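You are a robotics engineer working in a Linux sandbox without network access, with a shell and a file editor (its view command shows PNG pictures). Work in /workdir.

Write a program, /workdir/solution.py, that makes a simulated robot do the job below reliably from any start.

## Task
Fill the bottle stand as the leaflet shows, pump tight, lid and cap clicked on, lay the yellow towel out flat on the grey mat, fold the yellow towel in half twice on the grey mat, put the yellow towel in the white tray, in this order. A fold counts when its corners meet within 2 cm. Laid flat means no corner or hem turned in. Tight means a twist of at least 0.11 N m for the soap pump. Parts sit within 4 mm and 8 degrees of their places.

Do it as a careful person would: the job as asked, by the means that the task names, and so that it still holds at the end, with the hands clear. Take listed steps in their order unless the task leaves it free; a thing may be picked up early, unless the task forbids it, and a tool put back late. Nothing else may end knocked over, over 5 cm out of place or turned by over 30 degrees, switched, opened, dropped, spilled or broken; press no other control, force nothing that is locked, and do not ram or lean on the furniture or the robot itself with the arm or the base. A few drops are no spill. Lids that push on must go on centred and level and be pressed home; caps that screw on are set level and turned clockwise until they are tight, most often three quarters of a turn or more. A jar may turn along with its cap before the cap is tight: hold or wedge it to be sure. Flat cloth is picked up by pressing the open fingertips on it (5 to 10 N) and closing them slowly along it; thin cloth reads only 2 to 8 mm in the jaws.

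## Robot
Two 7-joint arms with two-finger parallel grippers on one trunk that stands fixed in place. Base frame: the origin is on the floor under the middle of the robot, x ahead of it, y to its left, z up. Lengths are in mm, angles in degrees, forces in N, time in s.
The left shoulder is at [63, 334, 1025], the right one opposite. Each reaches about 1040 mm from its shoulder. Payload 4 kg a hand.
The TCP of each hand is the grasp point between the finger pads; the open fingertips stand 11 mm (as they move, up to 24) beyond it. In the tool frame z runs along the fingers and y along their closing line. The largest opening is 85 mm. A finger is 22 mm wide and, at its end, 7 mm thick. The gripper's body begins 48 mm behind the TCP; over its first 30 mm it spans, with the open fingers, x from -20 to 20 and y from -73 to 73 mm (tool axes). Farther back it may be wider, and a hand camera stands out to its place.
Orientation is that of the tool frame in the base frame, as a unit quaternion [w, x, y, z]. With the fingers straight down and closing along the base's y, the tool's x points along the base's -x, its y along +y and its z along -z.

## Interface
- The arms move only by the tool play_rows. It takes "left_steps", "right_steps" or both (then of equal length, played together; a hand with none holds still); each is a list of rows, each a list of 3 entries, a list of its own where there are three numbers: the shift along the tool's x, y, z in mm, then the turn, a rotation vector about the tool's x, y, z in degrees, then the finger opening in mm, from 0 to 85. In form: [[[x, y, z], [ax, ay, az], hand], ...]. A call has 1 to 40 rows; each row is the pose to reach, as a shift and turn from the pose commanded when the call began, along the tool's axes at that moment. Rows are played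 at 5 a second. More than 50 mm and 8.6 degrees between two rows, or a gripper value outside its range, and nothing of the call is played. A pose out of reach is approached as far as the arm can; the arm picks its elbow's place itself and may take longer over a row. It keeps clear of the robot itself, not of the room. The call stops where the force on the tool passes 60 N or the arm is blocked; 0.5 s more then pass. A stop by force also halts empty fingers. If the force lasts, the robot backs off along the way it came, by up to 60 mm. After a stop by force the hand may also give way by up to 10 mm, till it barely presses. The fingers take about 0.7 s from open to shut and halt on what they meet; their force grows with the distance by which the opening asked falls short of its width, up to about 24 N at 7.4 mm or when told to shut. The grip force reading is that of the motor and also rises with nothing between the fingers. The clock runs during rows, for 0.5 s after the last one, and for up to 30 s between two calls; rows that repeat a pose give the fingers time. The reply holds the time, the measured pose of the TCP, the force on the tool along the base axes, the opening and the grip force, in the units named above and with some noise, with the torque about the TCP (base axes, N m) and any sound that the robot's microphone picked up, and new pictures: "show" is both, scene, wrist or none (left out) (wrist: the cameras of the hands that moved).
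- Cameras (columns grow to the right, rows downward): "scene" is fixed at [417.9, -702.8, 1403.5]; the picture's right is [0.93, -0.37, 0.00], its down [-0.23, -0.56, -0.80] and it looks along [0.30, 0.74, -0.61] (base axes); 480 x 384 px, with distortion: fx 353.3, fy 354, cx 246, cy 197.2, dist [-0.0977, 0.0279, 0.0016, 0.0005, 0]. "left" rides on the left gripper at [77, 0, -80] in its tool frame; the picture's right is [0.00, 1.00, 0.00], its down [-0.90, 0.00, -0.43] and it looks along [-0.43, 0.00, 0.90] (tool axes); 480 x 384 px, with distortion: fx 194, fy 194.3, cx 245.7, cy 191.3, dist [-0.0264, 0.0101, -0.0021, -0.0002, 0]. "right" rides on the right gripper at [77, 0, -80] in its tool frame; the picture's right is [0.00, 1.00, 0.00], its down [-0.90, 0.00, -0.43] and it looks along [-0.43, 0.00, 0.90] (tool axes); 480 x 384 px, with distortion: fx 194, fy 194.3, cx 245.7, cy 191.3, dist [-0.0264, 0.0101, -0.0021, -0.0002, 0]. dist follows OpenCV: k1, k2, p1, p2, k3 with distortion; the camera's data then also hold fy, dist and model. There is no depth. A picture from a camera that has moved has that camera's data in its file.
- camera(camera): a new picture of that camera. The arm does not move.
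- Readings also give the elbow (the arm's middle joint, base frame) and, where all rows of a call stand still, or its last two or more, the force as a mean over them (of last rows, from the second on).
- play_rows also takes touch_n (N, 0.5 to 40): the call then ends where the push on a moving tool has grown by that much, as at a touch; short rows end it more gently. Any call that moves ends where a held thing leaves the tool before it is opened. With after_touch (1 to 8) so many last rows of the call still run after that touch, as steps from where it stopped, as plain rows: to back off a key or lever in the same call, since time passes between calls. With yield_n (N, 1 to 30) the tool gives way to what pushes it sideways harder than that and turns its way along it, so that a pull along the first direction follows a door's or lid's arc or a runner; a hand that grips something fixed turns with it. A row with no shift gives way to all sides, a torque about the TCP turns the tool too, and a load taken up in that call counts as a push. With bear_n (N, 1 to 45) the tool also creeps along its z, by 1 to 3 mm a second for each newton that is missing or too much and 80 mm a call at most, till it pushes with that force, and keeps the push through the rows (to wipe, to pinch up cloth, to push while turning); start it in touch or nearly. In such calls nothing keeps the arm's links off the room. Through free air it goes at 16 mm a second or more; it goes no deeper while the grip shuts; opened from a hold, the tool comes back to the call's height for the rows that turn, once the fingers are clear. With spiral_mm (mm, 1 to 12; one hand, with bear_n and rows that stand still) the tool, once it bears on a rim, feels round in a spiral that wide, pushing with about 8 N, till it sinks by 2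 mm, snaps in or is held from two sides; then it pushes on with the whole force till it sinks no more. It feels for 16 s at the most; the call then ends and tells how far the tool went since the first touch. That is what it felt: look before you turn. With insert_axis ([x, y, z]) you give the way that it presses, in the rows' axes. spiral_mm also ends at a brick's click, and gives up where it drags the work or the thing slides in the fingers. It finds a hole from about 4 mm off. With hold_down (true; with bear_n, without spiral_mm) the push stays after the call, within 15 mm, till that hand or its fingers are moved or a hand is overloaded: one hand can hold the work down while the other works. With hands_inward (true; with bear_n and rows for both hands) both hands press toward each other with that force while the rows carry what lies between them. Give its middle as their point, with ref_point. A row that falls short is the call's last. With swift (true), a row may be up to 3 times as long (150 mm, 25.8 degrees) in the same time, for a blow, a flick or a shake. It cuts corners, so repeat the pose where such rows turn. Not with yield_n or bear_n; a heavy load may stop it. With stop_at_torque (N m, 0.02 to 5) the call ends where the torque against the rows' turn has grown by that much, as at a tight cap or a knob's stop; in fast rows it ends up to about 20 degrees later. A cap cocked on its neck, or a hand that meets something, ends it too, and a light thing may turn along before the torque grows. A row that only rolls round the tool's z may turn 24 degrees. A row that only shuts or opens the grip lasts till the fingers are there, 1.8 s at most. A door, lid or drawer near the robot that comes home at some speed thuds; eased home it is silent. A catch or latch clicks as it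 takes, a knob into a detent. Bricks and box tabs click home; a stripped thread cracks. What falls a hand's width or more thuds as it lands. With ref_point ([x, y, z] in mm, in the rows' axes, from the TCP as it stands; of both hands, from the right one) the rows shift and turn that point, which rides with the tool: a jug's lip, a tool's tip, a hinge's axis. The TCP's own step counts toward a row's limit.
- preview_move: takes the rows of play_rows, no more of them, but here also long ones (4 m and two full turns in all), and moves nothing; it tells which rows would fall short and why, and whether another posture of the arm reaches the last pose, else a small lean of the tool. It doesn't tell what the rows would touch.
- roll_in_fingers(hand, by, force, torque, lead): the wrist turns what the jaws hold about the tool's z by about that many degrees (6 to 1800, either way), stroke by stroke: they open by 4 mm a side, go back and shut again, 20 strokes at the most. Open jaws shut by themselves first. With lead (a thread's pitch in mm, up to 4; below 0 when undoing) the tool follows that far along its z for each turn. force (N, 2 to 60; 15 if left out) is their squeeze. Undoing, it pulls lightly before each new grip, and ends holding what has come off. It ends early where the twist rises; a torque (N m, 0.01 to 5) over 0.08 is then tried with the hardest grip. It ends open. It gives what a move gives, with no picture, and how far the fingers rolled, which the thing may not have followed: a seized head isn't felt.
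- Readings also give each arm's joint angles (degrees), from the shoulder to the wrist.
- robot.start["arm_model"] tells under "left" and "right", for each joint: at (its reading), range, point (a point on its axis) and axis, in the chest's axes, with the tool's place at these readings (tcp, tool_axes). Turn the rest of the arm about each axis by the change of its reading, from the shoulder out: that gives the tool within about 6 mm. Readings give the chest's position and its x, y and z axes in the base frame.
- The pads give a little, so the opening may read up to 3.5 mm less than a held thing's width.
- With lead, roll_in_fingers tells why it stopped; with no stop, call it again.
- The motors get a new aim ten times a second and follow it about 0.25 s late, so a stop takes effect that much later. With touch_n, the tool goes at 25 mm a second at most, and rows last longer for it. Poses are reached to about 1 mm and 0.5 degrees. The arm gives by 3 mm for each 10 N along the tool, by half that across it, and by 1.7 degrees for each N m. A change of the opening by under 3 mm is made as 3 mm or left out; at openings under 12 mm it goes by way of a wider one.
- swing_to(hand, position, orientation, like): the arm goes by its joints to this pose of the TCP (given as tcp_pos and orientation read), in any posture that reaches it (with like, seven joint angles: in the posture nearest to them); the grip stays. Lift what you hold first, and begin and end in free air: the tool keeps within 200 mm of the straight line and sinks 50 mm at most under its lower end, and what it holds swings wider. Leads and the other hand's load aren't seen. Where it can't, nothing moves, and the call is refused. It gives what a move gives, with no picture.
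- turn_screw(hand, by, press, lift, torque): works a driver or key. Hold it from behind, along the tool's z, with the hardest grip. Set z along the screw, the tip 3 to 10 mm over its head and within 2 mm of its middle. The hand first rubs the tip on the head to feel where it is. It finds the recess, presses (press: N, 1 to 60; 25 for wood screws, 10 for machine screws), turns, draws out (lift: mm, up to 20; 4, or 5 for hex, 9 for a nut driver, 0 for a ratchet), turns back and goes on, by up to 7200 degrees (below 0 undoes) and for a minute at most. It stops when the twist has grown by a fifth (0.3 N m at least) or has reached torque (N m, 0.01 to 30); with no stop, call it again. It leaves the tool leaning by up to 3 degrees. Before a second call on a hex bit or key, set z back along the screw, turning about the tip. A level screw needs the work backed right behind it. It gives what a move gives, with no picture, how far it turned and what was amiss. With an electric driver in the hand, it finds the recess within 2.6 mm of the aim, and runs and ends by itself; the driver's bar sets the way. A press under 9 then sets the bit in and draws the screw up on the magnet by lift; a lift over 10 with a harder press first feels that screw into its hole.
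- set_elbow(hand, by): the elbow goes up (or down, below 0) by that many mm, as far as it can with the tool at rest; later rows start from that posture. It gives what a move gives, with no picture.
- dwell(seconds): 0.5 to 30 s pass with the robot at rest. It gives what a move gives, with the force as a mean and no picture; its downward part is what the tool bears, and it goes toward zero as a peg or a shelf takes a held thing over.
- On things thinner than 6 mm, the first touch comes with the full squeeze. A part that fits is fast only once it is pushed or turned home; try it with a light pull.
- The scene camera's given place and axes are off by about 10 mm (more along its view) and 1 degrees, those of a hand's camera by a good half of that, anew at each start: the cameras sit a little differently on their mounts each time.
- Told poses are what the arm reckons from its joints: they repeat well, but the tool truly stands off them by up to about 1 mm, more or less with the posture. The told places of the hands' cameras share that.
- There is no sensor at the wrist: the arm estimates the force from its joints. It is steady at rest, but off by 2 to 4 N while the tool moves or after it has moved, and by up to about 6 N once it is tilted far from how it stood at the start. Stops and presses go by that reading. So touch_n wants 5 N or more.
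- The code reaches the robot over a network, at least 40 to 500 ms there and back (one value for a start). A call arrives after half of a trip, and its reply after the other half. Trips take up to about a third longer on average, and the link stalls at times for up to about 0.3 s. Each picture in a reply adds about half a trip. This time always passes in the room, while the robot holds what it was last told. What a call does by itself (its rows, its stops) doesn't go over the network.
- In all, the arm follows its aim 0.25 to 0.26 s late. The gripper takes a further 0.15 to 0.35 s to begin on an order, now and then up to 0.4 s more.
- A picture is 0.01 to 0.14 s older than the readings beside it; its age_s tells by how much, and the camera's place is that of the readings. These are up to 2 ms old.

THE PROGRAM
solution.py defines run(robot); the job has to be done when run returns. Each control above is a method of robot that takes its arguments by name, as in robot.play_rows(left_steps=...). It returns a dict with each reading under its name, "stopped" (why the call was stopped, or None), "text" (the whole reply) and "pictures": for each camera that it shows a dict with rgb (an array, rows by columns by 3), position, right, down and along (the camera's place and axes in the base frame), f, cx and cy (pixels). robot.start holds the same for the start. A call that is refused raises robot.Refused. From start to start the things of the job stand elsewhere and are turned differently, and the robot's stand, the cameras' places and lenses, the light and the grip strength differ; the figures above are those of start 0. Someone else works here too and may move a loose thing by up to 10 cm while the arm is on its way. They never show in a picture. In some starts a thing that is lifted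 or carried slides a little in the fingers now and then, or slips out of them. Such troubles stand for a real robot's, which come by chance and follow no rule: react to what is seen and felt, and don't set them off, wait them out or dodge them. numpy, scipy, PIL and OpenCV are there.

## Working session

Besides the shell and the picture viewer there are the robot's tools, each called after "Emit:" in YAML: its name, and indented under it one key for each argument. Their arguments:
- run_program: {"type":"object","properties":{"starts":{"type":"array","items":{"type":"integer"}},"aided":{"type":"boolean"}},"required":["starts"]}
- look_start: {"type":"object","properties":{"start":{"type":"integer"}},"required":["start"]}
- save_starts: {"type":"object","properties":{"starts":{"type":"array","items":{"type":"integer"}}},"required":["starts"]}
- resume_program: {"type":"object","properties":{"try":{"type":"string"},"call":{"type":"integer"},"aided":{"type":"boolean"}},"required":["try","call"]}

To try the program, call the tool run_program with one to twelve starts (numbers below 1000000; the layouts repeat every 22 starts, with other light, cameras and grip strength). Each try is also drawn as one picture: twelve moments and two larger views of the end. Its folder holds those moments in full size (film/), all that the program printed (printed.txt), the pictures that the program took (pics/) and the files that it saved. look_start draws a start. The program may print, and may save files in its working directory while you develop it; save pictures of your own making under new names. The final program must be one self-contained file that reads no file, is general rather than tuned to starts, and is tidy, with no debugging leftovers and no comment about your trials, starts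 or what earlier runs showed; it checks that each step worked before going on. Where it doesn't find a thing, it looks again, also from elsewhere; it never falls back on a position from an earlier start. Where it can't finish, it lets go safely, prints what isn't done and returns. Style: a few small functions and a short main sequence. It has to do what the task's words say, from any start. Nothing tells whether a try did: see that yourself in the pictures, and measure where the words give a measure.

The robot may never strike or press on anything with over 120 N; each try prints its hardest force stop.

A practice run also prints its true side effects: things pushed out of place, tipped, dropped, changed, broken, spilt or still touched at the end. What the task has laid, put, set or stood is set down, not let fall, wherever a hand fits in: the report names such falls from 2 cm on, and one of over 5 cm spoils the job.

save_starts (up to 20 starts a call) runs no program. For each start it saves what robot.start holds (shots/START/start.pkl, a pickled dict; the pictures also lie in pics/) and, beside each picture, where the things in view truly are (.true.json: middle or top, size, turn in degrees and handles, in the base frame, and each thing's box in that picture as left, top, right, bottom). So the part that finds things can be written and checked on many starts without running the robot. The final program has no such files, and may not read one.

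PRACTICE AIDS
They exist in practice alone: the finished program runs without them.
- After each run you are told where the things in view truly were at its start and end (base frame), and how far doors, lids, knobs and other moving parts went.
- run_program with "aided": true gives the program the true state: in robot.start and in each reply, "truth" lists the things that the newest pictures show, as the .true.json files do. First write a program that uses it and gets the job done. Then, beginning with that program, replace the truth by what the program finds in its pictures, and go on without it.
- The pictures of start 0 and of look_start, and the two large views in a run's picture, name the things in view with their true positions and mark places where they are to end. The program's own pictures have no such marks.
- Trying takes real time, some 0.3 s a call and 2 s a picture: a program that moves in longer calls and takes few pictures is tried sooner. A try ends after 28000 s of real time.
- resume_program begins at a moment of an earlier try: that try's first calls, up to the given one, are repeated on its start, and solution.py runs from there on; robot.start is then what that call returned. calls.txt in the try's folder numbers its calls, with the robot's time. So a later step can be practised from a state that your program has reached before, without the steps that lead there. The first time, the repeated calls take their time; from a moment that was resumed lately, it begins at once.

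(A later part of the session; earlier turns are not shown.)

```bash
cd /workdir; ls dev tools; wc -l dev/*.py; cat dev/m_towel.py
```

```text
dev:
base0.py
devlog.py
lay_try.py
lib.py
m_geometry.py
m_main.py
m_motion.py
m_stand.py
m_things.py
m_towel.py
m_view.py
old2_motion.py
old2_view.py
old_motion.py
old_towel.py
x1.py
x10.py
x11.py
x12.py
x13.py
x14.py
x15.py
x16.py
x17.py
x18.py
x19.py
x2.py
x20.py
x21.py
x22.py
x23.py
x24.py
x25.py
x26.py
x3.py
x4.py
x5.py
x6.py
x7.py
x8.py
x9.py
xc.py
xt.py

tools:
acts.py
build.sh
cH.py
cdata.py
ceval.py
chain.py
clean.py
cnew.py
cp.py
crease.py
crops.py
cshow.py
cz.py
ends038.py
evalc.py
f1reg.py
fa.py
fb.py
final.py
flat.py
fq.py
fs.py
ft.py
l2.sh
lc.py
lg.sh
lt.py
mock26.py
mont.py
moves.py
moves_.py
nozzle.py
ortho.py
ov.py
ph.py
phases.py
plantest.py
port.py
pt2.py
pv.py
seq.py
sum.sh
tw.py
vm.py
wedge.py
zoom.py
    31 dev/base0.py
    47 dev/devlog.py
    31 dev/lay_try.py
    30 dev/lib.py
   170 dev/m_geometry.py
    51 dev/m_main.py
   225 dev/m_motion.py
   523 dev/m_stand.py
   118 dev/m_things.py
   794 dev/m_towel.py
   188 dev/m_view.py
   273 dev/old2_motion.py
   190 dev/old2_view.py
   177 dev/old_motion.py
   363 dev/old_towel.py
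    23 dev/x1.py
     9 dev/x10.py
    15 dev/x11.py
    17 dev/x12.py
    16 dev/x13.py
    17 dev/x14.py
    17 dev/x15.py
    16 dev/x16.py
    22 dev/x17.py
    16 dev/x18.py
    14 dev/x19.py
    34 dev/x2.py
    16 dev/x20.py
    15 dev/x21.py
     6 dev/x22.py
    15 dev/x23.py
     8 dev/x24.py
    20 dev/x25.py
   100 dev/x26.py
    62 dev/x3.py
    63 dev/x4.py
    78 dev/x5.py
    80 dev/x6.py
    34 dev/x7.py
    30 dev/x8.py
    40 dev/x9.py
    77 dev/xc.py
    52 dev/xt.py
  4123 total


# ---------------------------------------------------------------- the towel

HEM_EDGE, PLAIN_EDGE, SIDE = 292.0, 312.0, 302.0
AREA = HEM_EDGE * PLAIN_EDGE
PIXEL, MAP_REACH = 2.0, 640
YELLOW = colour((255, 300), (0.7, 9), (30, 999))
Corner = namedtuple("Corner", "p inward hem score")
Edge = namedtuple("Edge", "ends inward score slack")
Pinch = namedtuple("Pinch", "point axes opening sweep thick most")
ONE_LAYER = 4.6
HALVED_INSET, FOLDED_INSET = (2.7, 1.2), (0.1, 2.0)
OVERLAY = np.array([(2, 0.5), (14, 5)])
TRAIL = 130
PATIENCE, GRACE = 1700, 700


def reddish(rgb):
    return rgb[..., 0] > 135


def crossing(p, way, other, other_way):
    """Where two lines meet."""
    return p + way * np.linalg.lstsq(np.c_[way, -other_way], other - p, rcond=None)[0][0]


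class Cloth:
    """The towel's outline as the views show it on a map, and the corners and edges on it."""

    def __init__(self, views, plane, tray):
        self.plane, grid = plane, plane.grid(MAP_REACH, PIXEL)
        yellow, bright = (np.fmin.reduce([view.votes(grid, test) for view in views]) for test in (YELLOW, reddish))
        self.yellow, unseen = ndimage.binary_opening(yellow > 0), np.isnan(yellow)
        hems = (bright > 0) & (ndimage.distance_transform_edt(~self.yellow) < 8.5) & (abs(tray.local(grid)[..., :2]).max(-1) > 128)
        disc = cv2.getStructuringElement(cv2.MORPH_ELLIPSE, (11, 11))
        cloth = cv2.morphologyEx((self.yellow | hems).astype(np.uint8), cv2.MORPH_CLOSE, disc)
        ring = max(cv2.findContours(cloth, cv2.RETR_EXTERNAL, cv2.CHAIN_APPROX_NONE)[0], key=cv2.contourArea, default=None)
        self.area = 0.0 if ring is None else cv2.contourArea(ring) * PIXEL ** 2
        self.whole, self.corners = False, []
        if self.area > 3000:
            columns, rows = ring[:, 0].T
            self.whole = ndimage.binary_dilation(unseen, iterations=2)[rows, columns].mean() < 0.02
            points = grid[np.r_[rows, rows[0]], np.r_[columns, columns[0]]]
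            run = np.r_[0, np.cumsum(norm(np.diff(points, axis=0)))]
            self.ring = np.stack([np.interp(np.arange(0, run[-1], PIXEL), run, c) for c in points.T], -1)
            self.middle = grid[cv2.drawContours(np.zeros_like(cloth), [ring], 0, 1, -1) > 0].mean(0)
            self.corners = sorted(self.find_corners(), key=lambda corner: -corner.score)

    def cells(self, points):
        return tuple(np.clip((self.plane.local(points)[..., :2] + MAP_REACH) / PIXEL, 0, len(self.yellow) - 1).round().astype(int).T)

    def find_corners(self):
        """Bends of the outline; the towel's own corners are square and sharp, with the white hem along one arm."""
        ring = self.ring
        back, ahead = (unit(np.roll(ring, shift, 0) - ring) for shift in (15, -15))
        bend = np.where(np.cross(ahead, back)[:, 2] > 0, (back * ahead).sum(1), -1)
        for k in np.nonzero((bend > -0.7) & (bend == ndimage.maximum_filter1d(bend, 25, mode="wrap")))[0]:
            arms = [ring[(k + side * np.arange(4, 26)) % len(ring)] for side in (1, -1)]
            ways = [unit(arm[11:].mean(0) - arm[:11].mean(0)) for arm in arms]
            p = crossing(arms[0].mean(0), ways[0], arms[1].mean(0), ways[1])
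            white = [1 - min(self.yellow[self.cells(arm[6:] + depth * side * cross(UP, way))].mean() for depth in (5, 9, 12))
                     for arm, way, side in zip(arms, ways, (1, -1))]
            score = 1 - abs(angle_between(*ways) - 90) / 45 - norm(p - ring[k]) / 30 - 0.5 * (1 - abs(white[0] - white[1]))
            yield Corner(p if norm(p - ring[k]) < 12 else ring[k], unit(back[k] + ahead[k]), ways[np.argmax(white)], score)

    def edges(self):
        """Straight stretches of the outline; the towel's own edges run along its stripes or square to them."""
        ring, smooth = self.ring, ndimage.gaussian_filter(self.yellow.astype(np.float32), 1.5)
        slope = (ndimage.sobel(smooth, 0) + 1j * ndimage.sobel(smooth, 1)) * np.exp(1j * np.radians(heading(self.plane.R[:, 0])))
        bends = [norm(ring[:, :2] - p).argmin() for p in cv2.approxPolyDP(ring[:, None, :2].astype(np.float32), 5, True)[:, 0]]
        edges = []
        for first, last in product(bends, repeat=2):
            piece = np.roll(ring, -first, 0)[:(last - first) % len(ring) + 1]
            inward = cross(UP, level(piece[-1] - piece[0]))
            if 175 < norm(piece[-1] - piece[0]) < 340 and abs((piece - piece[0]) @ inward).max() < 17:
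                band = piece[8:-8] + np.arange(9, 26, 2)[:, None, None] * inward
                stripes = slope[self.cells(band)] * np.exp(-1j * np.radians(heading(inward)))
                square = (abs(stripes) ** 2 * np.cos(4 * np.angle(stripes))).sum() / ((abs(stripes) ** 2).sum() + 10)
                corners = [next((corner for corner in self.corners if norm(corner.p - p) < 18), Corner(p, 0, 0, 0))
                           for p in piece[[0, -1]]]
                ends = np.array([corner.p for corner in corners])
                length, doubtful = norm(ends[1] - ends[0]), sum(corner.score < 0.3 for corner in corners)
                score = min(1, length / SIDE) + 0.6 * (square - 1) + 0.3 * sum(max(0, corner.score) for corner in corners)
                if score > 0.35:
                    edges.append(Edge(ends, inward, score - 0.7 * doubtful, 45 if doubtful else self.length(*corners) - length))
        return [edge for edge in edges if not any(other.score > edge.score and other.inward @ edge.inward > 0.9 for other in edges)]

    def length(self, first, second):
        """The length that the towel's edge has between two of its corners."""
        way = unit(second.p - first.p)
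        return HEM_EDGE if abs(first.hem @ way) + abs(second.hem @ way) > 1 else PLAIN_EDGE

    def bounds(self, quad):
        """The four corners of the outline, whose sides should run about as those of the given ones do."""
        course = unit(np.roll(self.ring, -3, 0) - np.roll(self.ring, 3, 0))
        twist = wrap(np.angle(((course @ (1, 1j, 0)) ** 4).sum(), deg=True) / 4 - heading(quad[1] - quad[0]), 90)
        quad, lines = self.middle + (quad - quad.mean(0)) @ turn(twist * UP).T, []
        for k in range(4):
            side = frame((quad[k - 1] + quad[k]) / 2, heading(quad[k] - quad[k - 1]))
            along, across, _ = side.local(self.ring).T
            near = (abs(along) < 0.4 * norm(quad[k] - quad[k - 1])) & (abs(across) < 50) & (abs(course @ side.R[:, 0]) > 0.8)
            slope, offset = np.polyfit(along[near], across[near], 1) if near.sum() > 10 else (0, 0)
            lines.append((side.at(0, offset), side.R @ (1, slope, 0)))
        return np.array([crossing(*lines[k], *lines[(k + 1) % 4]) for k in range(4)])

    def sides(self):
        """The four corners in turn and what each side lacks of its length, if the towel shows four and nearly all its area."""
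        corners = sorted(self.corners[:4], key=lambda corner: heading(corner.p - self.middle))
        if len(corners) < 4 or min(corner.score for corner in corners) < 0.2 or self.area < 0.95 * AREA:
            return None, None
        short = [self.length(corners[k - 1], corners[k]) - norm(corners[k].p - corners[k - 1].p) for k in range(4)]
        log('FLAT', np.array(short), norm(corners[0].p - corners[2].p) - norm(corners[1].p - corners[3].p), self.area / AREA)
        return np.array([corner.p for corner in corners]), np.array(short)


def layer_corners(view, corner, first, second, inset):
    """The top layer's corner in a close view, and those of lower layers that peep out; the two ways run inward along its edges."""
    steps = np.arange(-40.0, 76.0, 0.7)
    grid = corner + steps[:, None, None] * first + steps[:, None] * second
    red, green, blue = np.moveaxis(np.log(view.colours(grid) + 4), -1, 0)
    warm = ndimage.gaussian_filter(green - blue, 1)
    least = max(np.median(np.append(warm[warm < 0.1], 0)) + 0.045, 0.08)
    tinted = ndimage.binary_opening((warm > least) & (red > np.log(49)), np.ones((3, 3)))
    if not 0.1 < tinted.mean() < 0.9:
        raise Trouble("the towel has moved")
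    glare = (cv2.morphologyEx(tinted.astype(np.uint8), cv2.MORPH_CLOSE, np.ones((17, 17))) > 0) & (red > np.median(red[tinted]) - 0.1)
    parts = ndimage.label(tinted | glare)[0]
    cloth = parts == np.bincount(parts[parts > 0]).argmax()
    shade = red + 0.055 * np.minimum(red - blue, 1.4) - 0.5 * ~cloth

    def edge(shade, start):
        """The first darkening on the way out, on lines from the start on: its place and slope."""
        smooth = ndimage.gaussian_filter(shade, (0.8, 2.5))
        drop = np.roll(smooth, -3, 0) - np.roll(smooth, 2, 0)
        lines = np.nonzero((steps > start + 4) & (steps < start + 26))[0]
        peaks = (drop > 0.1) & (drop >= ndimage.maximum_filter1d(drop, 5, 0)) & (steps[:, None] < 50)
        places = steps[len(steps) - 1 - peaks[::-1, lines].argmax(0)]
        slope = np.clip(stats.theilslopes(places, steps[lines])[0], -0.25, 0.25)
        return np.median(places - slope * (steps[lines] - start)), slope

    u = 30
    for _ in range(3):
        v, side_slope = edge(shade.T, u)
        u, front_slope = edge(shade, v)
    du, dv = steps[:, None] - u, steps - v
    lower = []
    for out, along in ((front_slope * dv - du, dv), (side_slope * du - dv, du)):
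        strip = ndimage.binary_opening(cloth & (out > 1.5), np.ones((4, 4))) & (along < 34)
        tip = np.unravel_index(np.where(strip, du + dv, np.inf).argmin(), strip.shape)
        if strip.any() and (out[tip] > 9 or np.broadcast_to(along, strip.shape)[tip] < 20):
            lower.append(grid[tip] + 0.7 * (first + second))
    return corner + (u + inset[0]) * first + (v + inset[1]) * second, sorted(lower, key=lambda p: p @ (first + second))


def tips_at(point, R, opening=0):
    """The place of the TCP that has the fingertips astride a point, their lowest edge at its height."""
    return point - tip_length(opening) * R[:, 2] + (9 * abs(R[2, 0]) + abs(R[2, 1]) * opening / 2) * UP


def slant_for(opening, thick, most):
    """The slant that has the outer finger on the mat while the inner one is on cloth so thick."""
    return min(most, np.degrees(np.arcsin(thick / (opening + 7))))


def pinch_at(hand, point, azimuth, opening=44, sweep=0 * UP, thick=0, most=0):
    """A pinch with the camera toward the azimuth that leans that way as little as the arm's reach allows."""
    for tilt in sorted(range(-40, 57, 4), key=abs):
        R = lean(heading(sweep), slant_for(opening, thick, most)) @ aim(azimuth, tilt)
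        if min(hand.ease(tips_at(point + rise * UP, R), R, 38) for rise in (0, 30)) > 0.2:
            break
    return Pinch(point + 9 * np.clip(8 * R[2, 0], -1, 1) * at_height(R[:, 0], 0), R, opening, sweep, thick, most)


def pinch_across(hand, point, inward, side, opening=44, thick=0, most=0):
    """A pinch in which the inner finger pins the cloth at the point while the outer one sweeps its edge up against it."""
    return pinch_at(hand, point - opening / 2 * inward, heading(inward) + side, opening, opening / 2 * inward, thick, most)


def held_way(hand, steps):
    """Poses of the tool that take pinched cloth through points, each with about the given axes."""
    return [(tips_at(point, R), R) for point, R in ((point, hand.within_reach(point + 30 * UP, axes)) for point, axes in steps)]


def arc(start, end, apex):
    """Points on the way of an edge that is folded over."""
    return [start + (end - start) * share + rise * apex * UP
            for share, rise in ((0.1, 0.5), (0.35, 1), (0.6, 1), (0.88, 0.5), (1, 0))]


def halved(quad):
    """The corners that bound a cloth once its first two are laid on the other two; those come first."""
    a, b, c, d = quad
    return np.array([d, c, (b + c) / 2, (a + d) / 2])


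def promising(ahead, aside, leeway):
    """Whether a top layer that lies so lets all four corners meet after the second fold."""
    return abs(ahead - OVERLAY[0]).max() < 12 + leeway and aside[0] > 6 - 2 * leeway and -4 - leeway < aside[0] - aside[1] < 20 + leeway


def free_edge(half):
    """The edge between the first two corners that bound the halved towel."""
    ends = half[:2] if cross(half[1] - half[0], half[3] - half[0])[2] > 0 else half[1::-1]
    return Edge(ends, cross(UP, level(ends[1] - ends[0])), 3, 0)


def descent(end, way, length, drag):
    """Points on the way of hanging cloth that is laid down backward and drawn taut."""
    return [end + (length * ahead + drag * rest) * way + (length * rise + 7) * UP for ahead, rest, rise in (
        (1, 1, 1.07), (0.7, 0.8, 0.87), (0.4, 0.55, 0.66), (0.16, 0.35, 0.38), (0.03, 0.25, 0.14), (0, 0, 0.03), (0, 0, 0))]


def hung_way(hand, pinch, down, twist):
    """Poses of the tool that lift pinched cloth clear, turn it and lay it down along a descent."""
    start, azimuth = pinch.point + pinch.sweep, heading(pinch.axes[:, 0])
    steps = [(start + (down[0] - start) * (share, share, share ** 0.6), share) for share in (0.15, 0.4, 0.7, 1)] + [(p, 1) for p in down]
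    return held_way(hand, [(p, aim(azimuth + share * twist)) for p, share in steps])


def trailed(start, way, end, last_way):
    """Points on a curve that sets out one way and arrives another, each with the turn of a cloth that trails behind."""
    span, tail, course = norm(end - start), start - TRAIL * way, []
    for share in np.linspace(0, 1, 15)[1:]:
        p = sum(weight * share ** k * (1 - share) ** (3 - k) * q for k, (weight, q) in enumerate(
< truncated lines 363-691 >
...ot None and 0.38 < cloth.area / AREA < 0.62, ()
            known, self.half, self.quarter = [free_edge(cloth.bounds(self.half))] if doubled else [], None, None
            quad, short = cloth.sides()
            if quad is not None:
                skew = norm(quad[0] - quad[2]) - norm(quad[1] - quad[3])
                if short.max() < 13 + attempt / 2 and abs(skew) < 45 and abs(self.mat.local(quad)[:, :2]).max() < 193 + attempt:
                    ways = [np.roll(quad[::step], k, 0) for k, step in product(range(4), (1, -1))]
                    worth, quad = max(((self.first_fold(turned)[0], turned) for turned in ways), key=itemgetter(0))
                    if worth > -0.1 - 0.04 * attempt:
                        return quad
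                    log('UNHANDY', worth)
                elif short.max() > 13 and area > 0.94 * cloth.area:
                    liked = quad[[short.argmax() - 1, short.argmax()]]
            if ends and cloth.area < area + 3000 and not doubled:
                spurned, stuck = spurned[-4:] + ends, stuck or cloth.area < 0.77 * AREA
            elif ends:
                spurned = []
            ends, places = self.open_out(cloth, known, liked, spurned, doubled or stuck and cloth.area < 0.77 * AREA)
            area, spurned = cloth.area * bool(ends), spurned if ends else spurned[-8:] + places + places
            if doubled and len(ends) > 1 and attempt < 3:
                self.half = np.array([*ends, *(p + 150 * level(self.spot.p - np.mean(ends, 0)) for p in ends[::-1])])
        raise Trouble("the towel does not lie flat")

    # Folding

    def fold_plans(self, hand, start, end, depth, apex, opening, thick, first, slant):
        """Ways for a hand to pinch across the edge at the start and to lay that edge down at the end, the fingers turning with it."""
        way = level(end - start)
        for side in 90, -90:
            pinch = pinch_across(hand, start + depth * way, way, side, opening, thick, first)
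            upright = aim(heading(way) + side, np.degrees(np.arcsin(pinch.axes[2, 0])))
            axes = [lean(heading(way), first - share * (first + slant)) @ upright for share in (0, 0.25, 0.6, 0.9, 1)]
            held = pinch.point + pinch.sweep
            goal = held + end - start - (2 * depth - slant / 8) * way
            across = hand.within_reach(goal + 30 * UP, axes[-1])[:, 0]
            yield pinch, held_way(hand, zip(arc(held, goal - 28 * bool(thick) * across[2] * abs(across[2]) * level(across), apex), axes))

    def first_fold(self, quad, offsets=(0 * UP, 0 * UP)):
        """The best plan that lays the first two corners on the other two, each off by its offset, and its worth."""
        a, b, c, d = quad
        inset, way = 16 * level(b - a), level(c + d - a - b)
        plans = [dict(zip(self.rig.hands, pair)) for pair in product(*(
            list(self.fold_plans(hand, start + side * inset, end + side * inset + offset + 14 * UP, 34, 90, 44, 0, 0, 0))
            for hand, start, end, side, offset in zip(self.rig.hands, (a, b), (d, c), (1, -1), offsets)))]
        return max(((self.rate(plan) * (1.2 + 0.2 * way @ self.spot.R[:, 0]), plan) for plan in plans), key=itemgetter(0))

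    def second_fold(self, half):
        """The best plan that lays the first corner of the halved towel on the second, and its worth."""
        a, b, c, d = half
        inset = 72 * level(c + d - a - b)
        plans = [(first + slant / 2, {hand: part}) for hand, first, slant in product(self.rig.hands, (30, 21, 13), (15, 0))
                 for part in self.fold_plans(hand, a + inset, b + inset + 22 * UP, 43, 100, 57, 8.5, first, slant)]
        return max(((self.rate(plan) * (slant / 38) ** 2 * (1 - abs(pinch.axes[2, 0])) ** 3, plan)
                    for slant, plan in plans for pinch, _ in plan.values()), key=itemgetter(0))

    def fold(self, plan, least, opening, height):
        hand, (pinch, _) = next(iter(plan.items()))
        log('PLAN fold', self.rate(plan), heading(pinch.sweep), [(h.name, round(heading(p.axes[:, 0])), round(angle_between(p.axes[:, 2], -UP)), p.most, round(angle_between(w[-1][1][:, 2], -UP))) for h, (p, w) in plan.items()])
        try:
            if self.pinch(plan, 8, height) < least:
                raise Trouble("the fingers missed a layer of the towel")
            self.carry({hand: way for hand, (_, way) in plan.items()})
        finally:
            self.release(plan, opening, level(pinch.sweep) * (norm(hand.p - pinch.point) > 100))

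    def fold_once(self):
        """Lays the towel out and folds it with both hands; gives the corners that should now bound it, the next to be moved first.

        The top layer is set off toward the other corner: it lies inside the second fold, where its way round is shorter.
        """
        quad = self.flatten()
        for k in 3, 2, 0, 1:
            hand = self.rig.hands[k in (1, 2)]
            quad[k] = self.close_corner(hand if hand.mount.any() else self.rig.other(hand), quad[k])
        order = max(([0, 1, 2, 3], [1, 0, 3, 2]), key=lambda order: self.second_fold(halved(quad)[order])[0])
        half = halved(quad)[order]
        offsets = self.aims.T @ np.array([level(half[0] - half[3]), level(half[1] - half[0])])
        report_before(self, self.aims)
        self.fold(self.first_fold(quad, offsets[order[:2]])[1], 2.7, 24, 3)
        self.half, self.where = half, half.mean(0)
        return half

    def halves(self, half):
        """The corners that bound the halved towel, the lower layer's two, and how far the top layer's lie ahead and aside."""
        cloth = self.see(8)
        if not 0.45 < cloth.area / AREA < 0.6:
            raise Trouble("the towel does not lie halved")
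        seen, axes = cloth.bounds(half), np.array([level(half[0] - half[3]), level(half[1] - half[0])])
        layers = [self.layers(seen, k, 10, HALVED_INSET) for k in (0, 1)]
        hidden = half[:2] + np.array([(-2.5, -1), (8, -0.5)]) @ axes
        lower = np.array([next((p for p in peeping if norm((p - guess)[:2]) < 12), guess) for (_, peeping), guess in zip(layers, hidden)])
        ahead, aside = ((np.array([top for top, _ in layers]) - lower) @ axes.T).T
        excess = 2 * (norm(seen[:2] - seen[:1:-1]) - norm(half[:2] - half[:1:-1]))
        return seen, lower, np.where((excess > 12) & (ahead > 0), np.maximum(ahead, excess), ahead), aside

    def halve(self):
        """Folds the towel once, anew till its corners meet; gives the corners for the second fold and the two that it will cover."""
        for attempt in range(7):
            try:
                half = self.fold_once()
                seen, lower, ahead, aside = self.halves(half)
                report_half(self, half, seen, ahead, aside)
                self.aims -= np.clip([ahead, aside] - OVERLAY, -8, 8) * [[0.25], [0.5]]
                self.demand(np.hypot(ahead, aside).max() < 19, "the corners of the first fold do not meet")
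                if attempt < 4 and self.time_left() > 200 and not promising(ahead, aside, attempt):
                    raise Trouble("the first fold leaves too little play for the second")
                axes = np.array([level(half[0] - half[3]), level(half[1] - half[0])])
                goal = lower[1] + ((ahead[1] - ahead[0]) / 2 + 1.5, aside.mean() - 8) @ axes
                return np.array([lower[0], goal, *seen[2:]]), [lower[1], lower[1] + (ahead[1] + 1.5, aside[1] + 1) @ axes]
            except Trouble as trouble:
                print(f"Trying again: {trouble}.")
                log('TROUBLE', trouble)
        raise Trouble("the first fold does not come out right")

    def fold_twice(self, limit):
        """Folds the towel once with both hands and again with one."""
        half, covered = self.halve()
        half[:, 2] = self.top + 8
        self.span = norm(half[1] - half[0])
        report_before(self, 0)
        self.fold(self.second_fold(half)[1], 6, 28, 6)
        self.half = None
        self.follow(halved(half[[0, 3, 2, 1]]))
        self.check_corners(limit, covered)

    def follow(self, quarter):
        """Finds the twice folded towel about where these corners should bound it; the first is its own."""
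        self.quarter, self.where = quarter, at_height(quarter.mean(0), self.top)
        cloth = self.see(14, 280)
        if not 0.15 < cloth.area / AREA < 0.33:
            raise Trouble("the towel does not lie folded")
        self.quarter = cloth.bounds(quarter)
        self.demand(cdist(self.quarter[:, :2], cloth.ring[:, :2]).min(1).max() < 20, "a corner of the folded towel is turned in")

    def check_corners(self, limit, covered=()):
        """Makes sure that the corners meet. Where it is not known, the bottom layer has the length that the top one leaves."""
        top, lower = self.layers(self.quarter, 0, 16, FOLDED_INSET)
        if not covered:
            way = level(self.quarter[0] - self.quarter[3])
            reach = (top - self.layers(self.quarter, 3, 10, (0, 0))[0]) @ way
            covered = [top - max(0, 2 * reach - self.span) * way]
        corners = np.array([top, *lower, *covered])[:, :2]
        report_quarter(self, [top, *lower, *covered])
        self.demand(cdist(corners, corners).max() < limit, "the corners of the second fold do not meet")

    # Putting away

    def slide(self, goal, twist):
        """Presses on the folded towel and slides it to a place, turning it, if it can, so as to ease the top layer outward."""
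        quarter, plans = self.quarter, []
        middle, sense = at_height(quarter.mean(0), self.top + 10), np.sign(cross(quarter[0] - quarter[1], quarter[0] - quarter[3])[2])
        angles = [angle for angle in twist + np.array([-360, 0, 360]) if abs(angle) < 220]
        for hand, azimuth, angle in product(self.rig.hands, range(0, 360, 30), angles):
            steps = [(middle + (at_height(goal, middle[2]) - middle) * min(1, 1.4 * share), aim(azimuth + angle * share ** 1.3))
                     for share in np.linspace(0, 1, 7)[1:]]
            way = [(tips_at(p, R, 70), R) for p, R in ((p, hand.within_reach(p + 40 * UP, R)) for p, R in steps)]
            plan = {hand: (pinch_at(hand, middle, azimuth, 70), way)}
            plans.append((self.rate(plan) - max(abs(R[2, 1]) for _, R in way) + 0.1 * sense * np.sign(angle), plan, angle))
        _, plan, angle = max(plans, key=itemgetter(0))
        (hand, (pinch, way)), = plan.items()
        log('PLAN slide', self.rate(plan), hand.name, round(heading(pinch.axes[:, 0])), round(angle_between(pinch.axes[:, 2], -UP)), round(angle), sense, [round(angle_between(R[:, 2], -UP)) for _, R in way])
        self.stow(self.rig.other(hand))
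        self.rig.fly(hand, tips_at(pinch.point + 50 * UP, pinch.axes, 70), pinch.axes, 70, self.top + 170)
        self.rig.go(hand, tips_at(pinch.point + 8 * UP, pinch.axes, 70), step=15)
        self.rig.press(hand, 7)
        sunk = hand.p[2] - tips_at(pinch.point, pinch.axes, 70)[2]
        rows = self.rig.tracks({hand: [(p + sunk * UP, R, None) for p, R in way + way[-1:]]}, 20.0, 7.0)
        self.rig.play(rows, bear_n=7, insert_axis=(-UP @ hand.R).tolist())
        self.withdraw(plan)
        self.follow(goal + (quarter - quarter.mean(0)) @ turn(0.87 * angle * UP).T)

    def handle(self):
        """Where to take the folded towel, near the corner where all its layers join, and the way to pull it."""
        _, crease_end, heart, spine_end = self.quarter
        point = at_height(heart + 42 * (level(spine_end - heart) + level(crease_end - heart)), self.top + 7)
        return point, level(point - self.quarter.mean(0))

    def line_up(self):
        """Slides the folded towel to the side of the mat, its handle toward the tray."""
        goal = self.mat.at(40, -70 * self.side)
        for attempt in range(3):
            self.find_tray()
            twist = wrap(heading(self.tray.p - goal) - heading(self.handle()[1]))
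            if attempt == 2 or abs(twist) < 20 and norm((self.quarter.mean(0) - goal)[:2]) < 45:
                return
            self.slide(goal, twist)
            report_quarter(self, None)

    def lift_plans(self):
        """Plans that trail the folded towel by its handle over the rim, along a diagonal of the tray, each with its twist."""
        point, pull = self.handle()
        diagonal = max((self.tray.R @ toward(azimuth) for azimuth in range(45, 360, 90)), key=lambda way: way @ (self.tray.p - point))
        end = at_height(self.tray.p + ((point - self.quarter.mean(0)) @ pull + 4) * diagonal, self.top + 7)
        course = min((trailed(point, pull, end, turn(beyond * UP) @ diagonal) for beyond in range(-30, 31, 10)),
                     key=lambda course: abs(wrap(heading(pull) + course[-1][1] - heading(diagonal))))
        for hand, side in product(self.rig.hands, (0, 180)):
            steps = [(p + min(90, 15 + norm(p - point), 0.9 * norm(p - end)) * UP, aim(heading(pull) + side + twist))
                     for p, twist in course]
            yield {hand: (pinch_at(hand, point, heading(pull) + side, 85), held_way(hand, steps))}, course[-1][1]

    def put_away(self):
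        """Lays the folded towel in the tray."""
        for _ in range(3):
            self.line_up()
            plan, twist = max(self.lift_plans(), key=lambda found: self.rate(found[0]))
            (hand, (_, way)), = plan.items()
            log('PLAN tray', self.rate(plan), hand.name, round(heading(plan[hand][0].axes[:, 0])), round(angle_between(plan[hand][0].axes[:, 2], -UP)), round(twist), way[-1][0].round().tolist())
            if self.pinch(plan, 10, 10) > 3:
                break
            self.release(plan, 85)
            self.follow(self.quarter)
        else:
            raise Trouble("the fingers missed the folded towel")
        try:
            self.carry({hand: way})
            self.rig.press(hand, 6)
            self.rig.play({hand: [(hand.p, hand.R, 85)] * 7}, bear_n=6, insert_axis=(-UP @ hand.R).tolist())
            self.withdraw(plan)
        except Trouble:
            self.release(plan, 85)
            raise
        self.follow(self.tray.p + (self.quarter - self.quarter.mean(0)) @ turn(twist * UP).T)
        self.find_tray()
        if abs(self.tray.local(self.quarter)[:, :2]).max() > 113:
            raise Trouble("the towel does not lie inside the tray")

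    def do_towel(self):
        """Folds the towel and puts it away, all over again where its corners are seen not to meet."""
        for attempt in range(9):
            self.flaws, limit = [], min(20, 19 + attempt / 4)
            try:
                self.fold_twice(limit + 1.5)
                self.put_away()
                self.check_corners(limit)
                break
            except Trouble as trouble:
                self.flaws = [str(trouble)]
                print(f"Trying again: {trouble}.")
                log('TROUBLE', trouble); report_pass(self)
        if self.flaws:
            raise Trouble(self.flaws[0])
```

```bash
cd /workdir; cat dev/x26.py; cat tools/cnew.py; cat tools/final.py
```

```text
GRIPS = dict(A=(0, 85, 90), L=(0, 85, 48), T=(97, 85, 62), U=(77, 66, 62))
def peek(W):
    W.rig.robot.camera(camera='scene'); return tc(W.rig.robot)[D['order']].tolist()
def grips(W, name):
    point, pull = W.handle(); d, w, _ = GRIPS[name]
    for hand in W.rig.hands:
        if not d:
            for side in 0, 180: yield hand, pinch_at(hand, point, heading(pull) + side, w), point, pull, side
        else:
            heart = at_height(W.quarter[2], W.top + 7)
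            for side in 90, -90: yield hand, pinch_across(hand, heart - d * pull, -pull, side, w, 15), heart - (d - 7.5) * pull, pull, 180 + side
def forward_plans(W, name):
    for hand, pinch, point, pull, side in grips(W, name):
        diagonal = max((W.tray.R @ toward(a) for a in range(45, 360, 90)), key=lambda way: way @ (W.tray.p - point))
        end = at_height(W.tray.p + ((point - W.quarter.mean(0)) @ pull + 4) * diagonal, W.top + 7)
        course = min((trailed(point, pull, end, turn(b * UP) @ diagonal) for b in range(-30, 31, 10)), key=lambda c: abs(wrap(heading(pull) + c[-1][1] - heading(diagonal))))
        steps = [(p + min(GRIPS[name][2], 15 + norm(p - point), 0.9 * norm(p - end)) * UP, aim(heading(pull) + side + twist)) for p, twist in course]
        cut = int(np.argmin([abs(norm(p - end) - 85) for p, _ in course])) + 1
        yield {hand: (pinch, held_way(hand, steps))}, course[-1][1], W.tray.p, cut
def back_plans(W, name):
    goal = W.mat.at(30, -82 * W.side); last = level(W.tray.p - goal)
    for hand, pinch, point, pull, side in grips(W, name):
        ahead = (point - W.quarter.mean(0)) @ pull; L = 108 + ahead; twist = wrap(heading(last) - heading(pull))
        up = descent(point, -pull, L, 0)[::-1][2:]; down = descent(at_height(goal + ahead * last, W.top + 2), -last, L, 30)
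        steps = [(p, 0) for p in up] + [(up[-1] + 35 * UP, 0), (down[0] + 40 * UP, 1), (down[0] + 20 * UP, 1)] + [(p, 1) for p in down]
        yield {hand: (pinch, held_way(hand, [(p, aim(heading(pull) + side + s * twist)) for p, s in steps]))}, twist, goal, len(up) + 3
def move(W, name, planner, tag):
    rig, rec = W.rig, dict(v=name, tag=tag, t=W.rig.reply['time_s'], q0=W.quarter.round(1).tolist(), B=tc(W.rig.robot)[D['order']].tolist())
    def worth(found):
        (hand, (pinch, way)), = found[0].items(); return W.rate(found[0]) - 0.002 * angle_between(pinch.axes[:, 2], -UP)
    plan, twist, goal, cut = max(planner(W, name), key=worth)
    (hand, (pinch, way)), = plan.items()
    rec.update(rate=round(W.rate(plan), 2), hand=hand.name, az=round(heading(pinch.axes[:, 0])), tilt=round(angle_between(pinch.axes[:, 2], -UP)), twist=round(twist))
    rec['w'] = float(W.pinch(plan, 10, 10)); rec['P'] = peek(W)
    if rec['w'] < 6:
        W.release(plan, 85); W.follow(W.quarter); log('MISS', json.dumps(rec)); return None
    try:
        W.carry({hand: way[:cut]}); rec['R'] = peek(W)
        W.carry({hand: way[cut:]}); rec['E'] = peek(W); rec['w2'] = float(hand.read('width'))
        rig.press(hand, 6)
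        rows = W.slide_fingers(hand, pinch, 15, pinch.opening) if pinch.thick else [(hand.p, hand.R, 85)] * 7
        rig.play({hand: rows}, bear_n=6, insert_axis=(-UP @ hand.R).tolist())
        W.withdraw(plan)
    except Trouble:
        log('LOST', json.dumps(rec)); W.release(plan, 85); raise
    try: W.follow(goal + (W.quarter - W.quarter.mean(0)) @ turn(twist * UP).T)
    finally:
        rec.update(n=rig.robot.n, q1=W.quarter.round(1).tolist(), Z=tc(rig.robot)[D['order']].tolist(), top=rig.robot.T['yellow towel']['top_z'], tray=rig.robot.T['white tray'].get('centre'))
        log('MOVE', json.dumps(rec))
    return rec
def portraits(W):
    q, rig, ns_ = W.quarter, W.rig, []
    hand = rig.nearest(q[0]); W.close_view(hand, q[0]); ns_.append(rig.robot.n)
    for k in 1, 3:
        out = level(q[0] - q[k]); p = at_height(q[0] + 80 * out - 10 * level(q[0] - q[4 - k]), W.top + 56)
        R = hand.within_reach(p, aim(heading(out)))
        if hand.ease(p, R) > 0:
            with suppress(OutOfReach): rig.fly(hand, p, R, 85, W.top + 90); photograph(hand); ns_.append(rig.robot.n)
    rig.go(hand, at_height(hand.p, W.top + 120), hand.within_reach(at_height(hand.p, W.top + 120), hand.R))
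    log('PICS', json.dumps(dict(pics=ns_, q=q.round(1).tolist(), c=tc(rig.robot)[D['order']].tolist())))
def rub(W):
    rig = W.rig; before = tc(rig.robot)[D['order']].tolist(); point, pull = W.handle(); point = point + 5 * UP
    plan = max(({h: (pinch_at(h, point, heading(pull) + s, 70), [(tips_at(point + 30 * UP, aim(heading(pull) + s)), h.within_reach(point, aim(heading(pull) + s)))])} for h in rig.hands for s in (0, 180)), key=W.rate)
    (hand, (pinch, _)), = plan.items()
    rig.fly(hand, tips_at(pinch.point + 50 * UP, pinch.axes, 70), pinch.axes, 70, W.top + 170)
    rig.go(hand, tips_at(pinch.point + 10 * UP, pinch.axes, 70), step=15); rig.press(hand, 7)
    side = cross(UP, pull)
    rows = [(hand.p + a * pull + b * side, hand.R, 70) for a, b in ((1, 9), (2, 18), (2, 18), (3, 6), (4, -6), (5, -18), (5, -18), (6, -6), (7, 6), (8, 15), (8, 15), (9, 4), (10, -8), (10, -8), (12, 0), (12, 0))]
    rig.play({hand: rows}, bear_n=7, insert_axis=(-UP @ hand.R).tolist()); W.withdraw(plan)
    W.follow(W.quarter)
    log('RUB', json.dumps(dict(n=rig.robot.n, q1=W.quarter.round(1).tolist(), B=before, Z=tc(rig.robot)[D['order']].tolist())))
def promising(*a): return True
Laundry.demand = lambda self, holds, flaw: holds or log('FLAW', flaw)
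def job(robot, rig):
    mat, views = get_ready(rig); B = Bench(rig, mat, views)
    parts = (B.soap, B.jar, B.gargle, B.cap, B.lid, B.pump)
    for part in parts: part.p, part.R = B.seat_of(part), B.stand.R
    W = Laundry(rig, mat, [B.stand, *parts]); cycle = START
    late = lambda margin=0: time.time() - robot.t0 > 2900 - margin
    def see(self, *a, _see=Laundry.see):
        if late(-200): raise TimeoutError
        return _see(self, *a)
    Laundry.see = see
    while not late(500):
        try:
            W.fold_twice(99)
            while spread(tc(robot)) < 42 and not late():
                name = 'LTUATLUTLU'[cycle % 10]; cycle += 1
                W.line_up()
                rec = move(W, name, forward_plans, 'fwd')
                if not rec: continue
                portraits(W)
                B0, Z = np.array(rec['B'])[:, :2], np.array(rec['Z'])[:, :2] @ turn(rec['twist'] * UP)[:2, :2]
                if norm((Z[1:].mean(0) - Z[0]) - (B0[1:].mean(0) - B0[0])) > 11 or cycle % 6 == 0: rub(W)
                if late(): break
                for k in range(3):
                    if move(W, name if not k else 'A', back_plans, 'back'): break
        except Trouble as e: log('TROUBLE', e)
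    clear_hands(rig)
import sys,inspect,re; sys.path.insert(0,'/workdir/tools')
from ceval import *
src=open('/workdir/dev/m_towel.py').read(); src=src[src.index('def layer_corners'):src.index('def tips_at')]
head=src[:src.index('    lower = []')]
K=dict(band=3.5,share=0.4,mf=7,thr=0.06,s2=3.5,push=0.7,out=1.5,far=36); DBG={}
exec(head+'''    halo = (ndimage.distance_transform_edt(cloth) < K['band']) & (warm < K['share'] * ndimage.maximum_filter(warm, int(K['mf'])))
    cloth = cloth & ~halo
    fine, coarse = (ndimage.gaussian_filter(cloth - 0.5, blur) for blur in (1.2, K['s2']))
    beyond = (np.maximum(front_slope * dv - du, side_slope * du - dv) > K['out']) & (np.maximum(du, dv) < K['far'])
    bend = (1.2 / K['s2'] * fine - coarse) * (beyond & (abs(fine) < 0.2) & (np.minimum(*np.gradient(coarse)) > 0))
    tips = grid[(bend > K['thr']) & (bend == ndimage.maximum_filter(bend, 7))] + K['push'] * (first + second)
    DBG.update(grid=grid,cloth=cloth,bend=bend,tips=tips)
    return corner + (u + inset[0]) * first + (v + inset[1]) * second, sorted(tips, key=lambda p: p @ (first + second))
''',globals())
def pic(d):
    v=vw(d); top,lower=layer_corners(v,d['corner'],*d['ways'],HALVED_INSET if d['kind']=='H' else FOLDED_INSET); g=DBG['grid'][12:135,12:135]
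    im=cv2.resize(np.clip(v.colours(g),0,255).astype(np.uint8)[...,::-1],None,fx=2.6,fy=2.6)
    for c in cv2.findContours(DBG['cloth'][12:135,12:135].astype(np.uint8),cv2.RETR_LIST,cv2.CHAIN_APPROX_NONE)[0]:
        for p in c[::2,0]: im[min(319,int((p[1]+.5)*2.6)),min(319,int((p[0]+.5)*2.6))]=(255,255,0)
    P=lambda p:tuple(int((x/0.7+.5)*2.6) for x in np.linalg.lstsq(np.array(d['ways'])[::-1,:2].T,(p-g[0,0])[:2],rcond=None)[0])
    for p in d['c']: cv2.circle(im,P(p),2,(0,0,255),-1)
    for p in lower: cv2.circle(im,P(p),6,(255,0,0),1)
    cv2.circle(im,P(top),6,(0,128,0),1); cv2.putText(im,d['name'],(3,14),0,.5,(0,0,0),1); return im
if __name__=='__main__':
    for a in sys.argv[2:]: k,v=a.split('='); K[k]=float(v)
    run(layer_corners,'TQ',float(sys.argv[1]))
import ast,re
src=''.join(open(f'/workdir/dev/m_{m}.py').read() for m in 'geometry motion view things stand towel main'.split())
lines=src.split('\n'); drop=set()
for node in ast.walk(ast.parse(src)):
    if isinstance(node,ast.Expr) and isinstance(node.value,ast.Call) and isinstance(node.value.func,ast.Name) and re.match(r'log$|report',node.value.func.id):
        assert re.match(r'\s*(log|report\w*)\(',lines[node.lineno-1]),lines[node.lineno-1]
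        drop|=set(range(node.lineno-1,node.end_lineno))
out='\n'.join(l for k,l in enumerate(lines) if k not in drop)
out=re.sub(r'\n*(\n# -{20,})',r'\n\n\1',out).lstrip('\n')
out=re.sub(r'\n{4,}','\n\n\n',out)
ast.parse(out); open('/workdir/solution.py','w').write(out); print(out.count('\n'),'lines, longest',max(map(len,out.split('\n'))))
```

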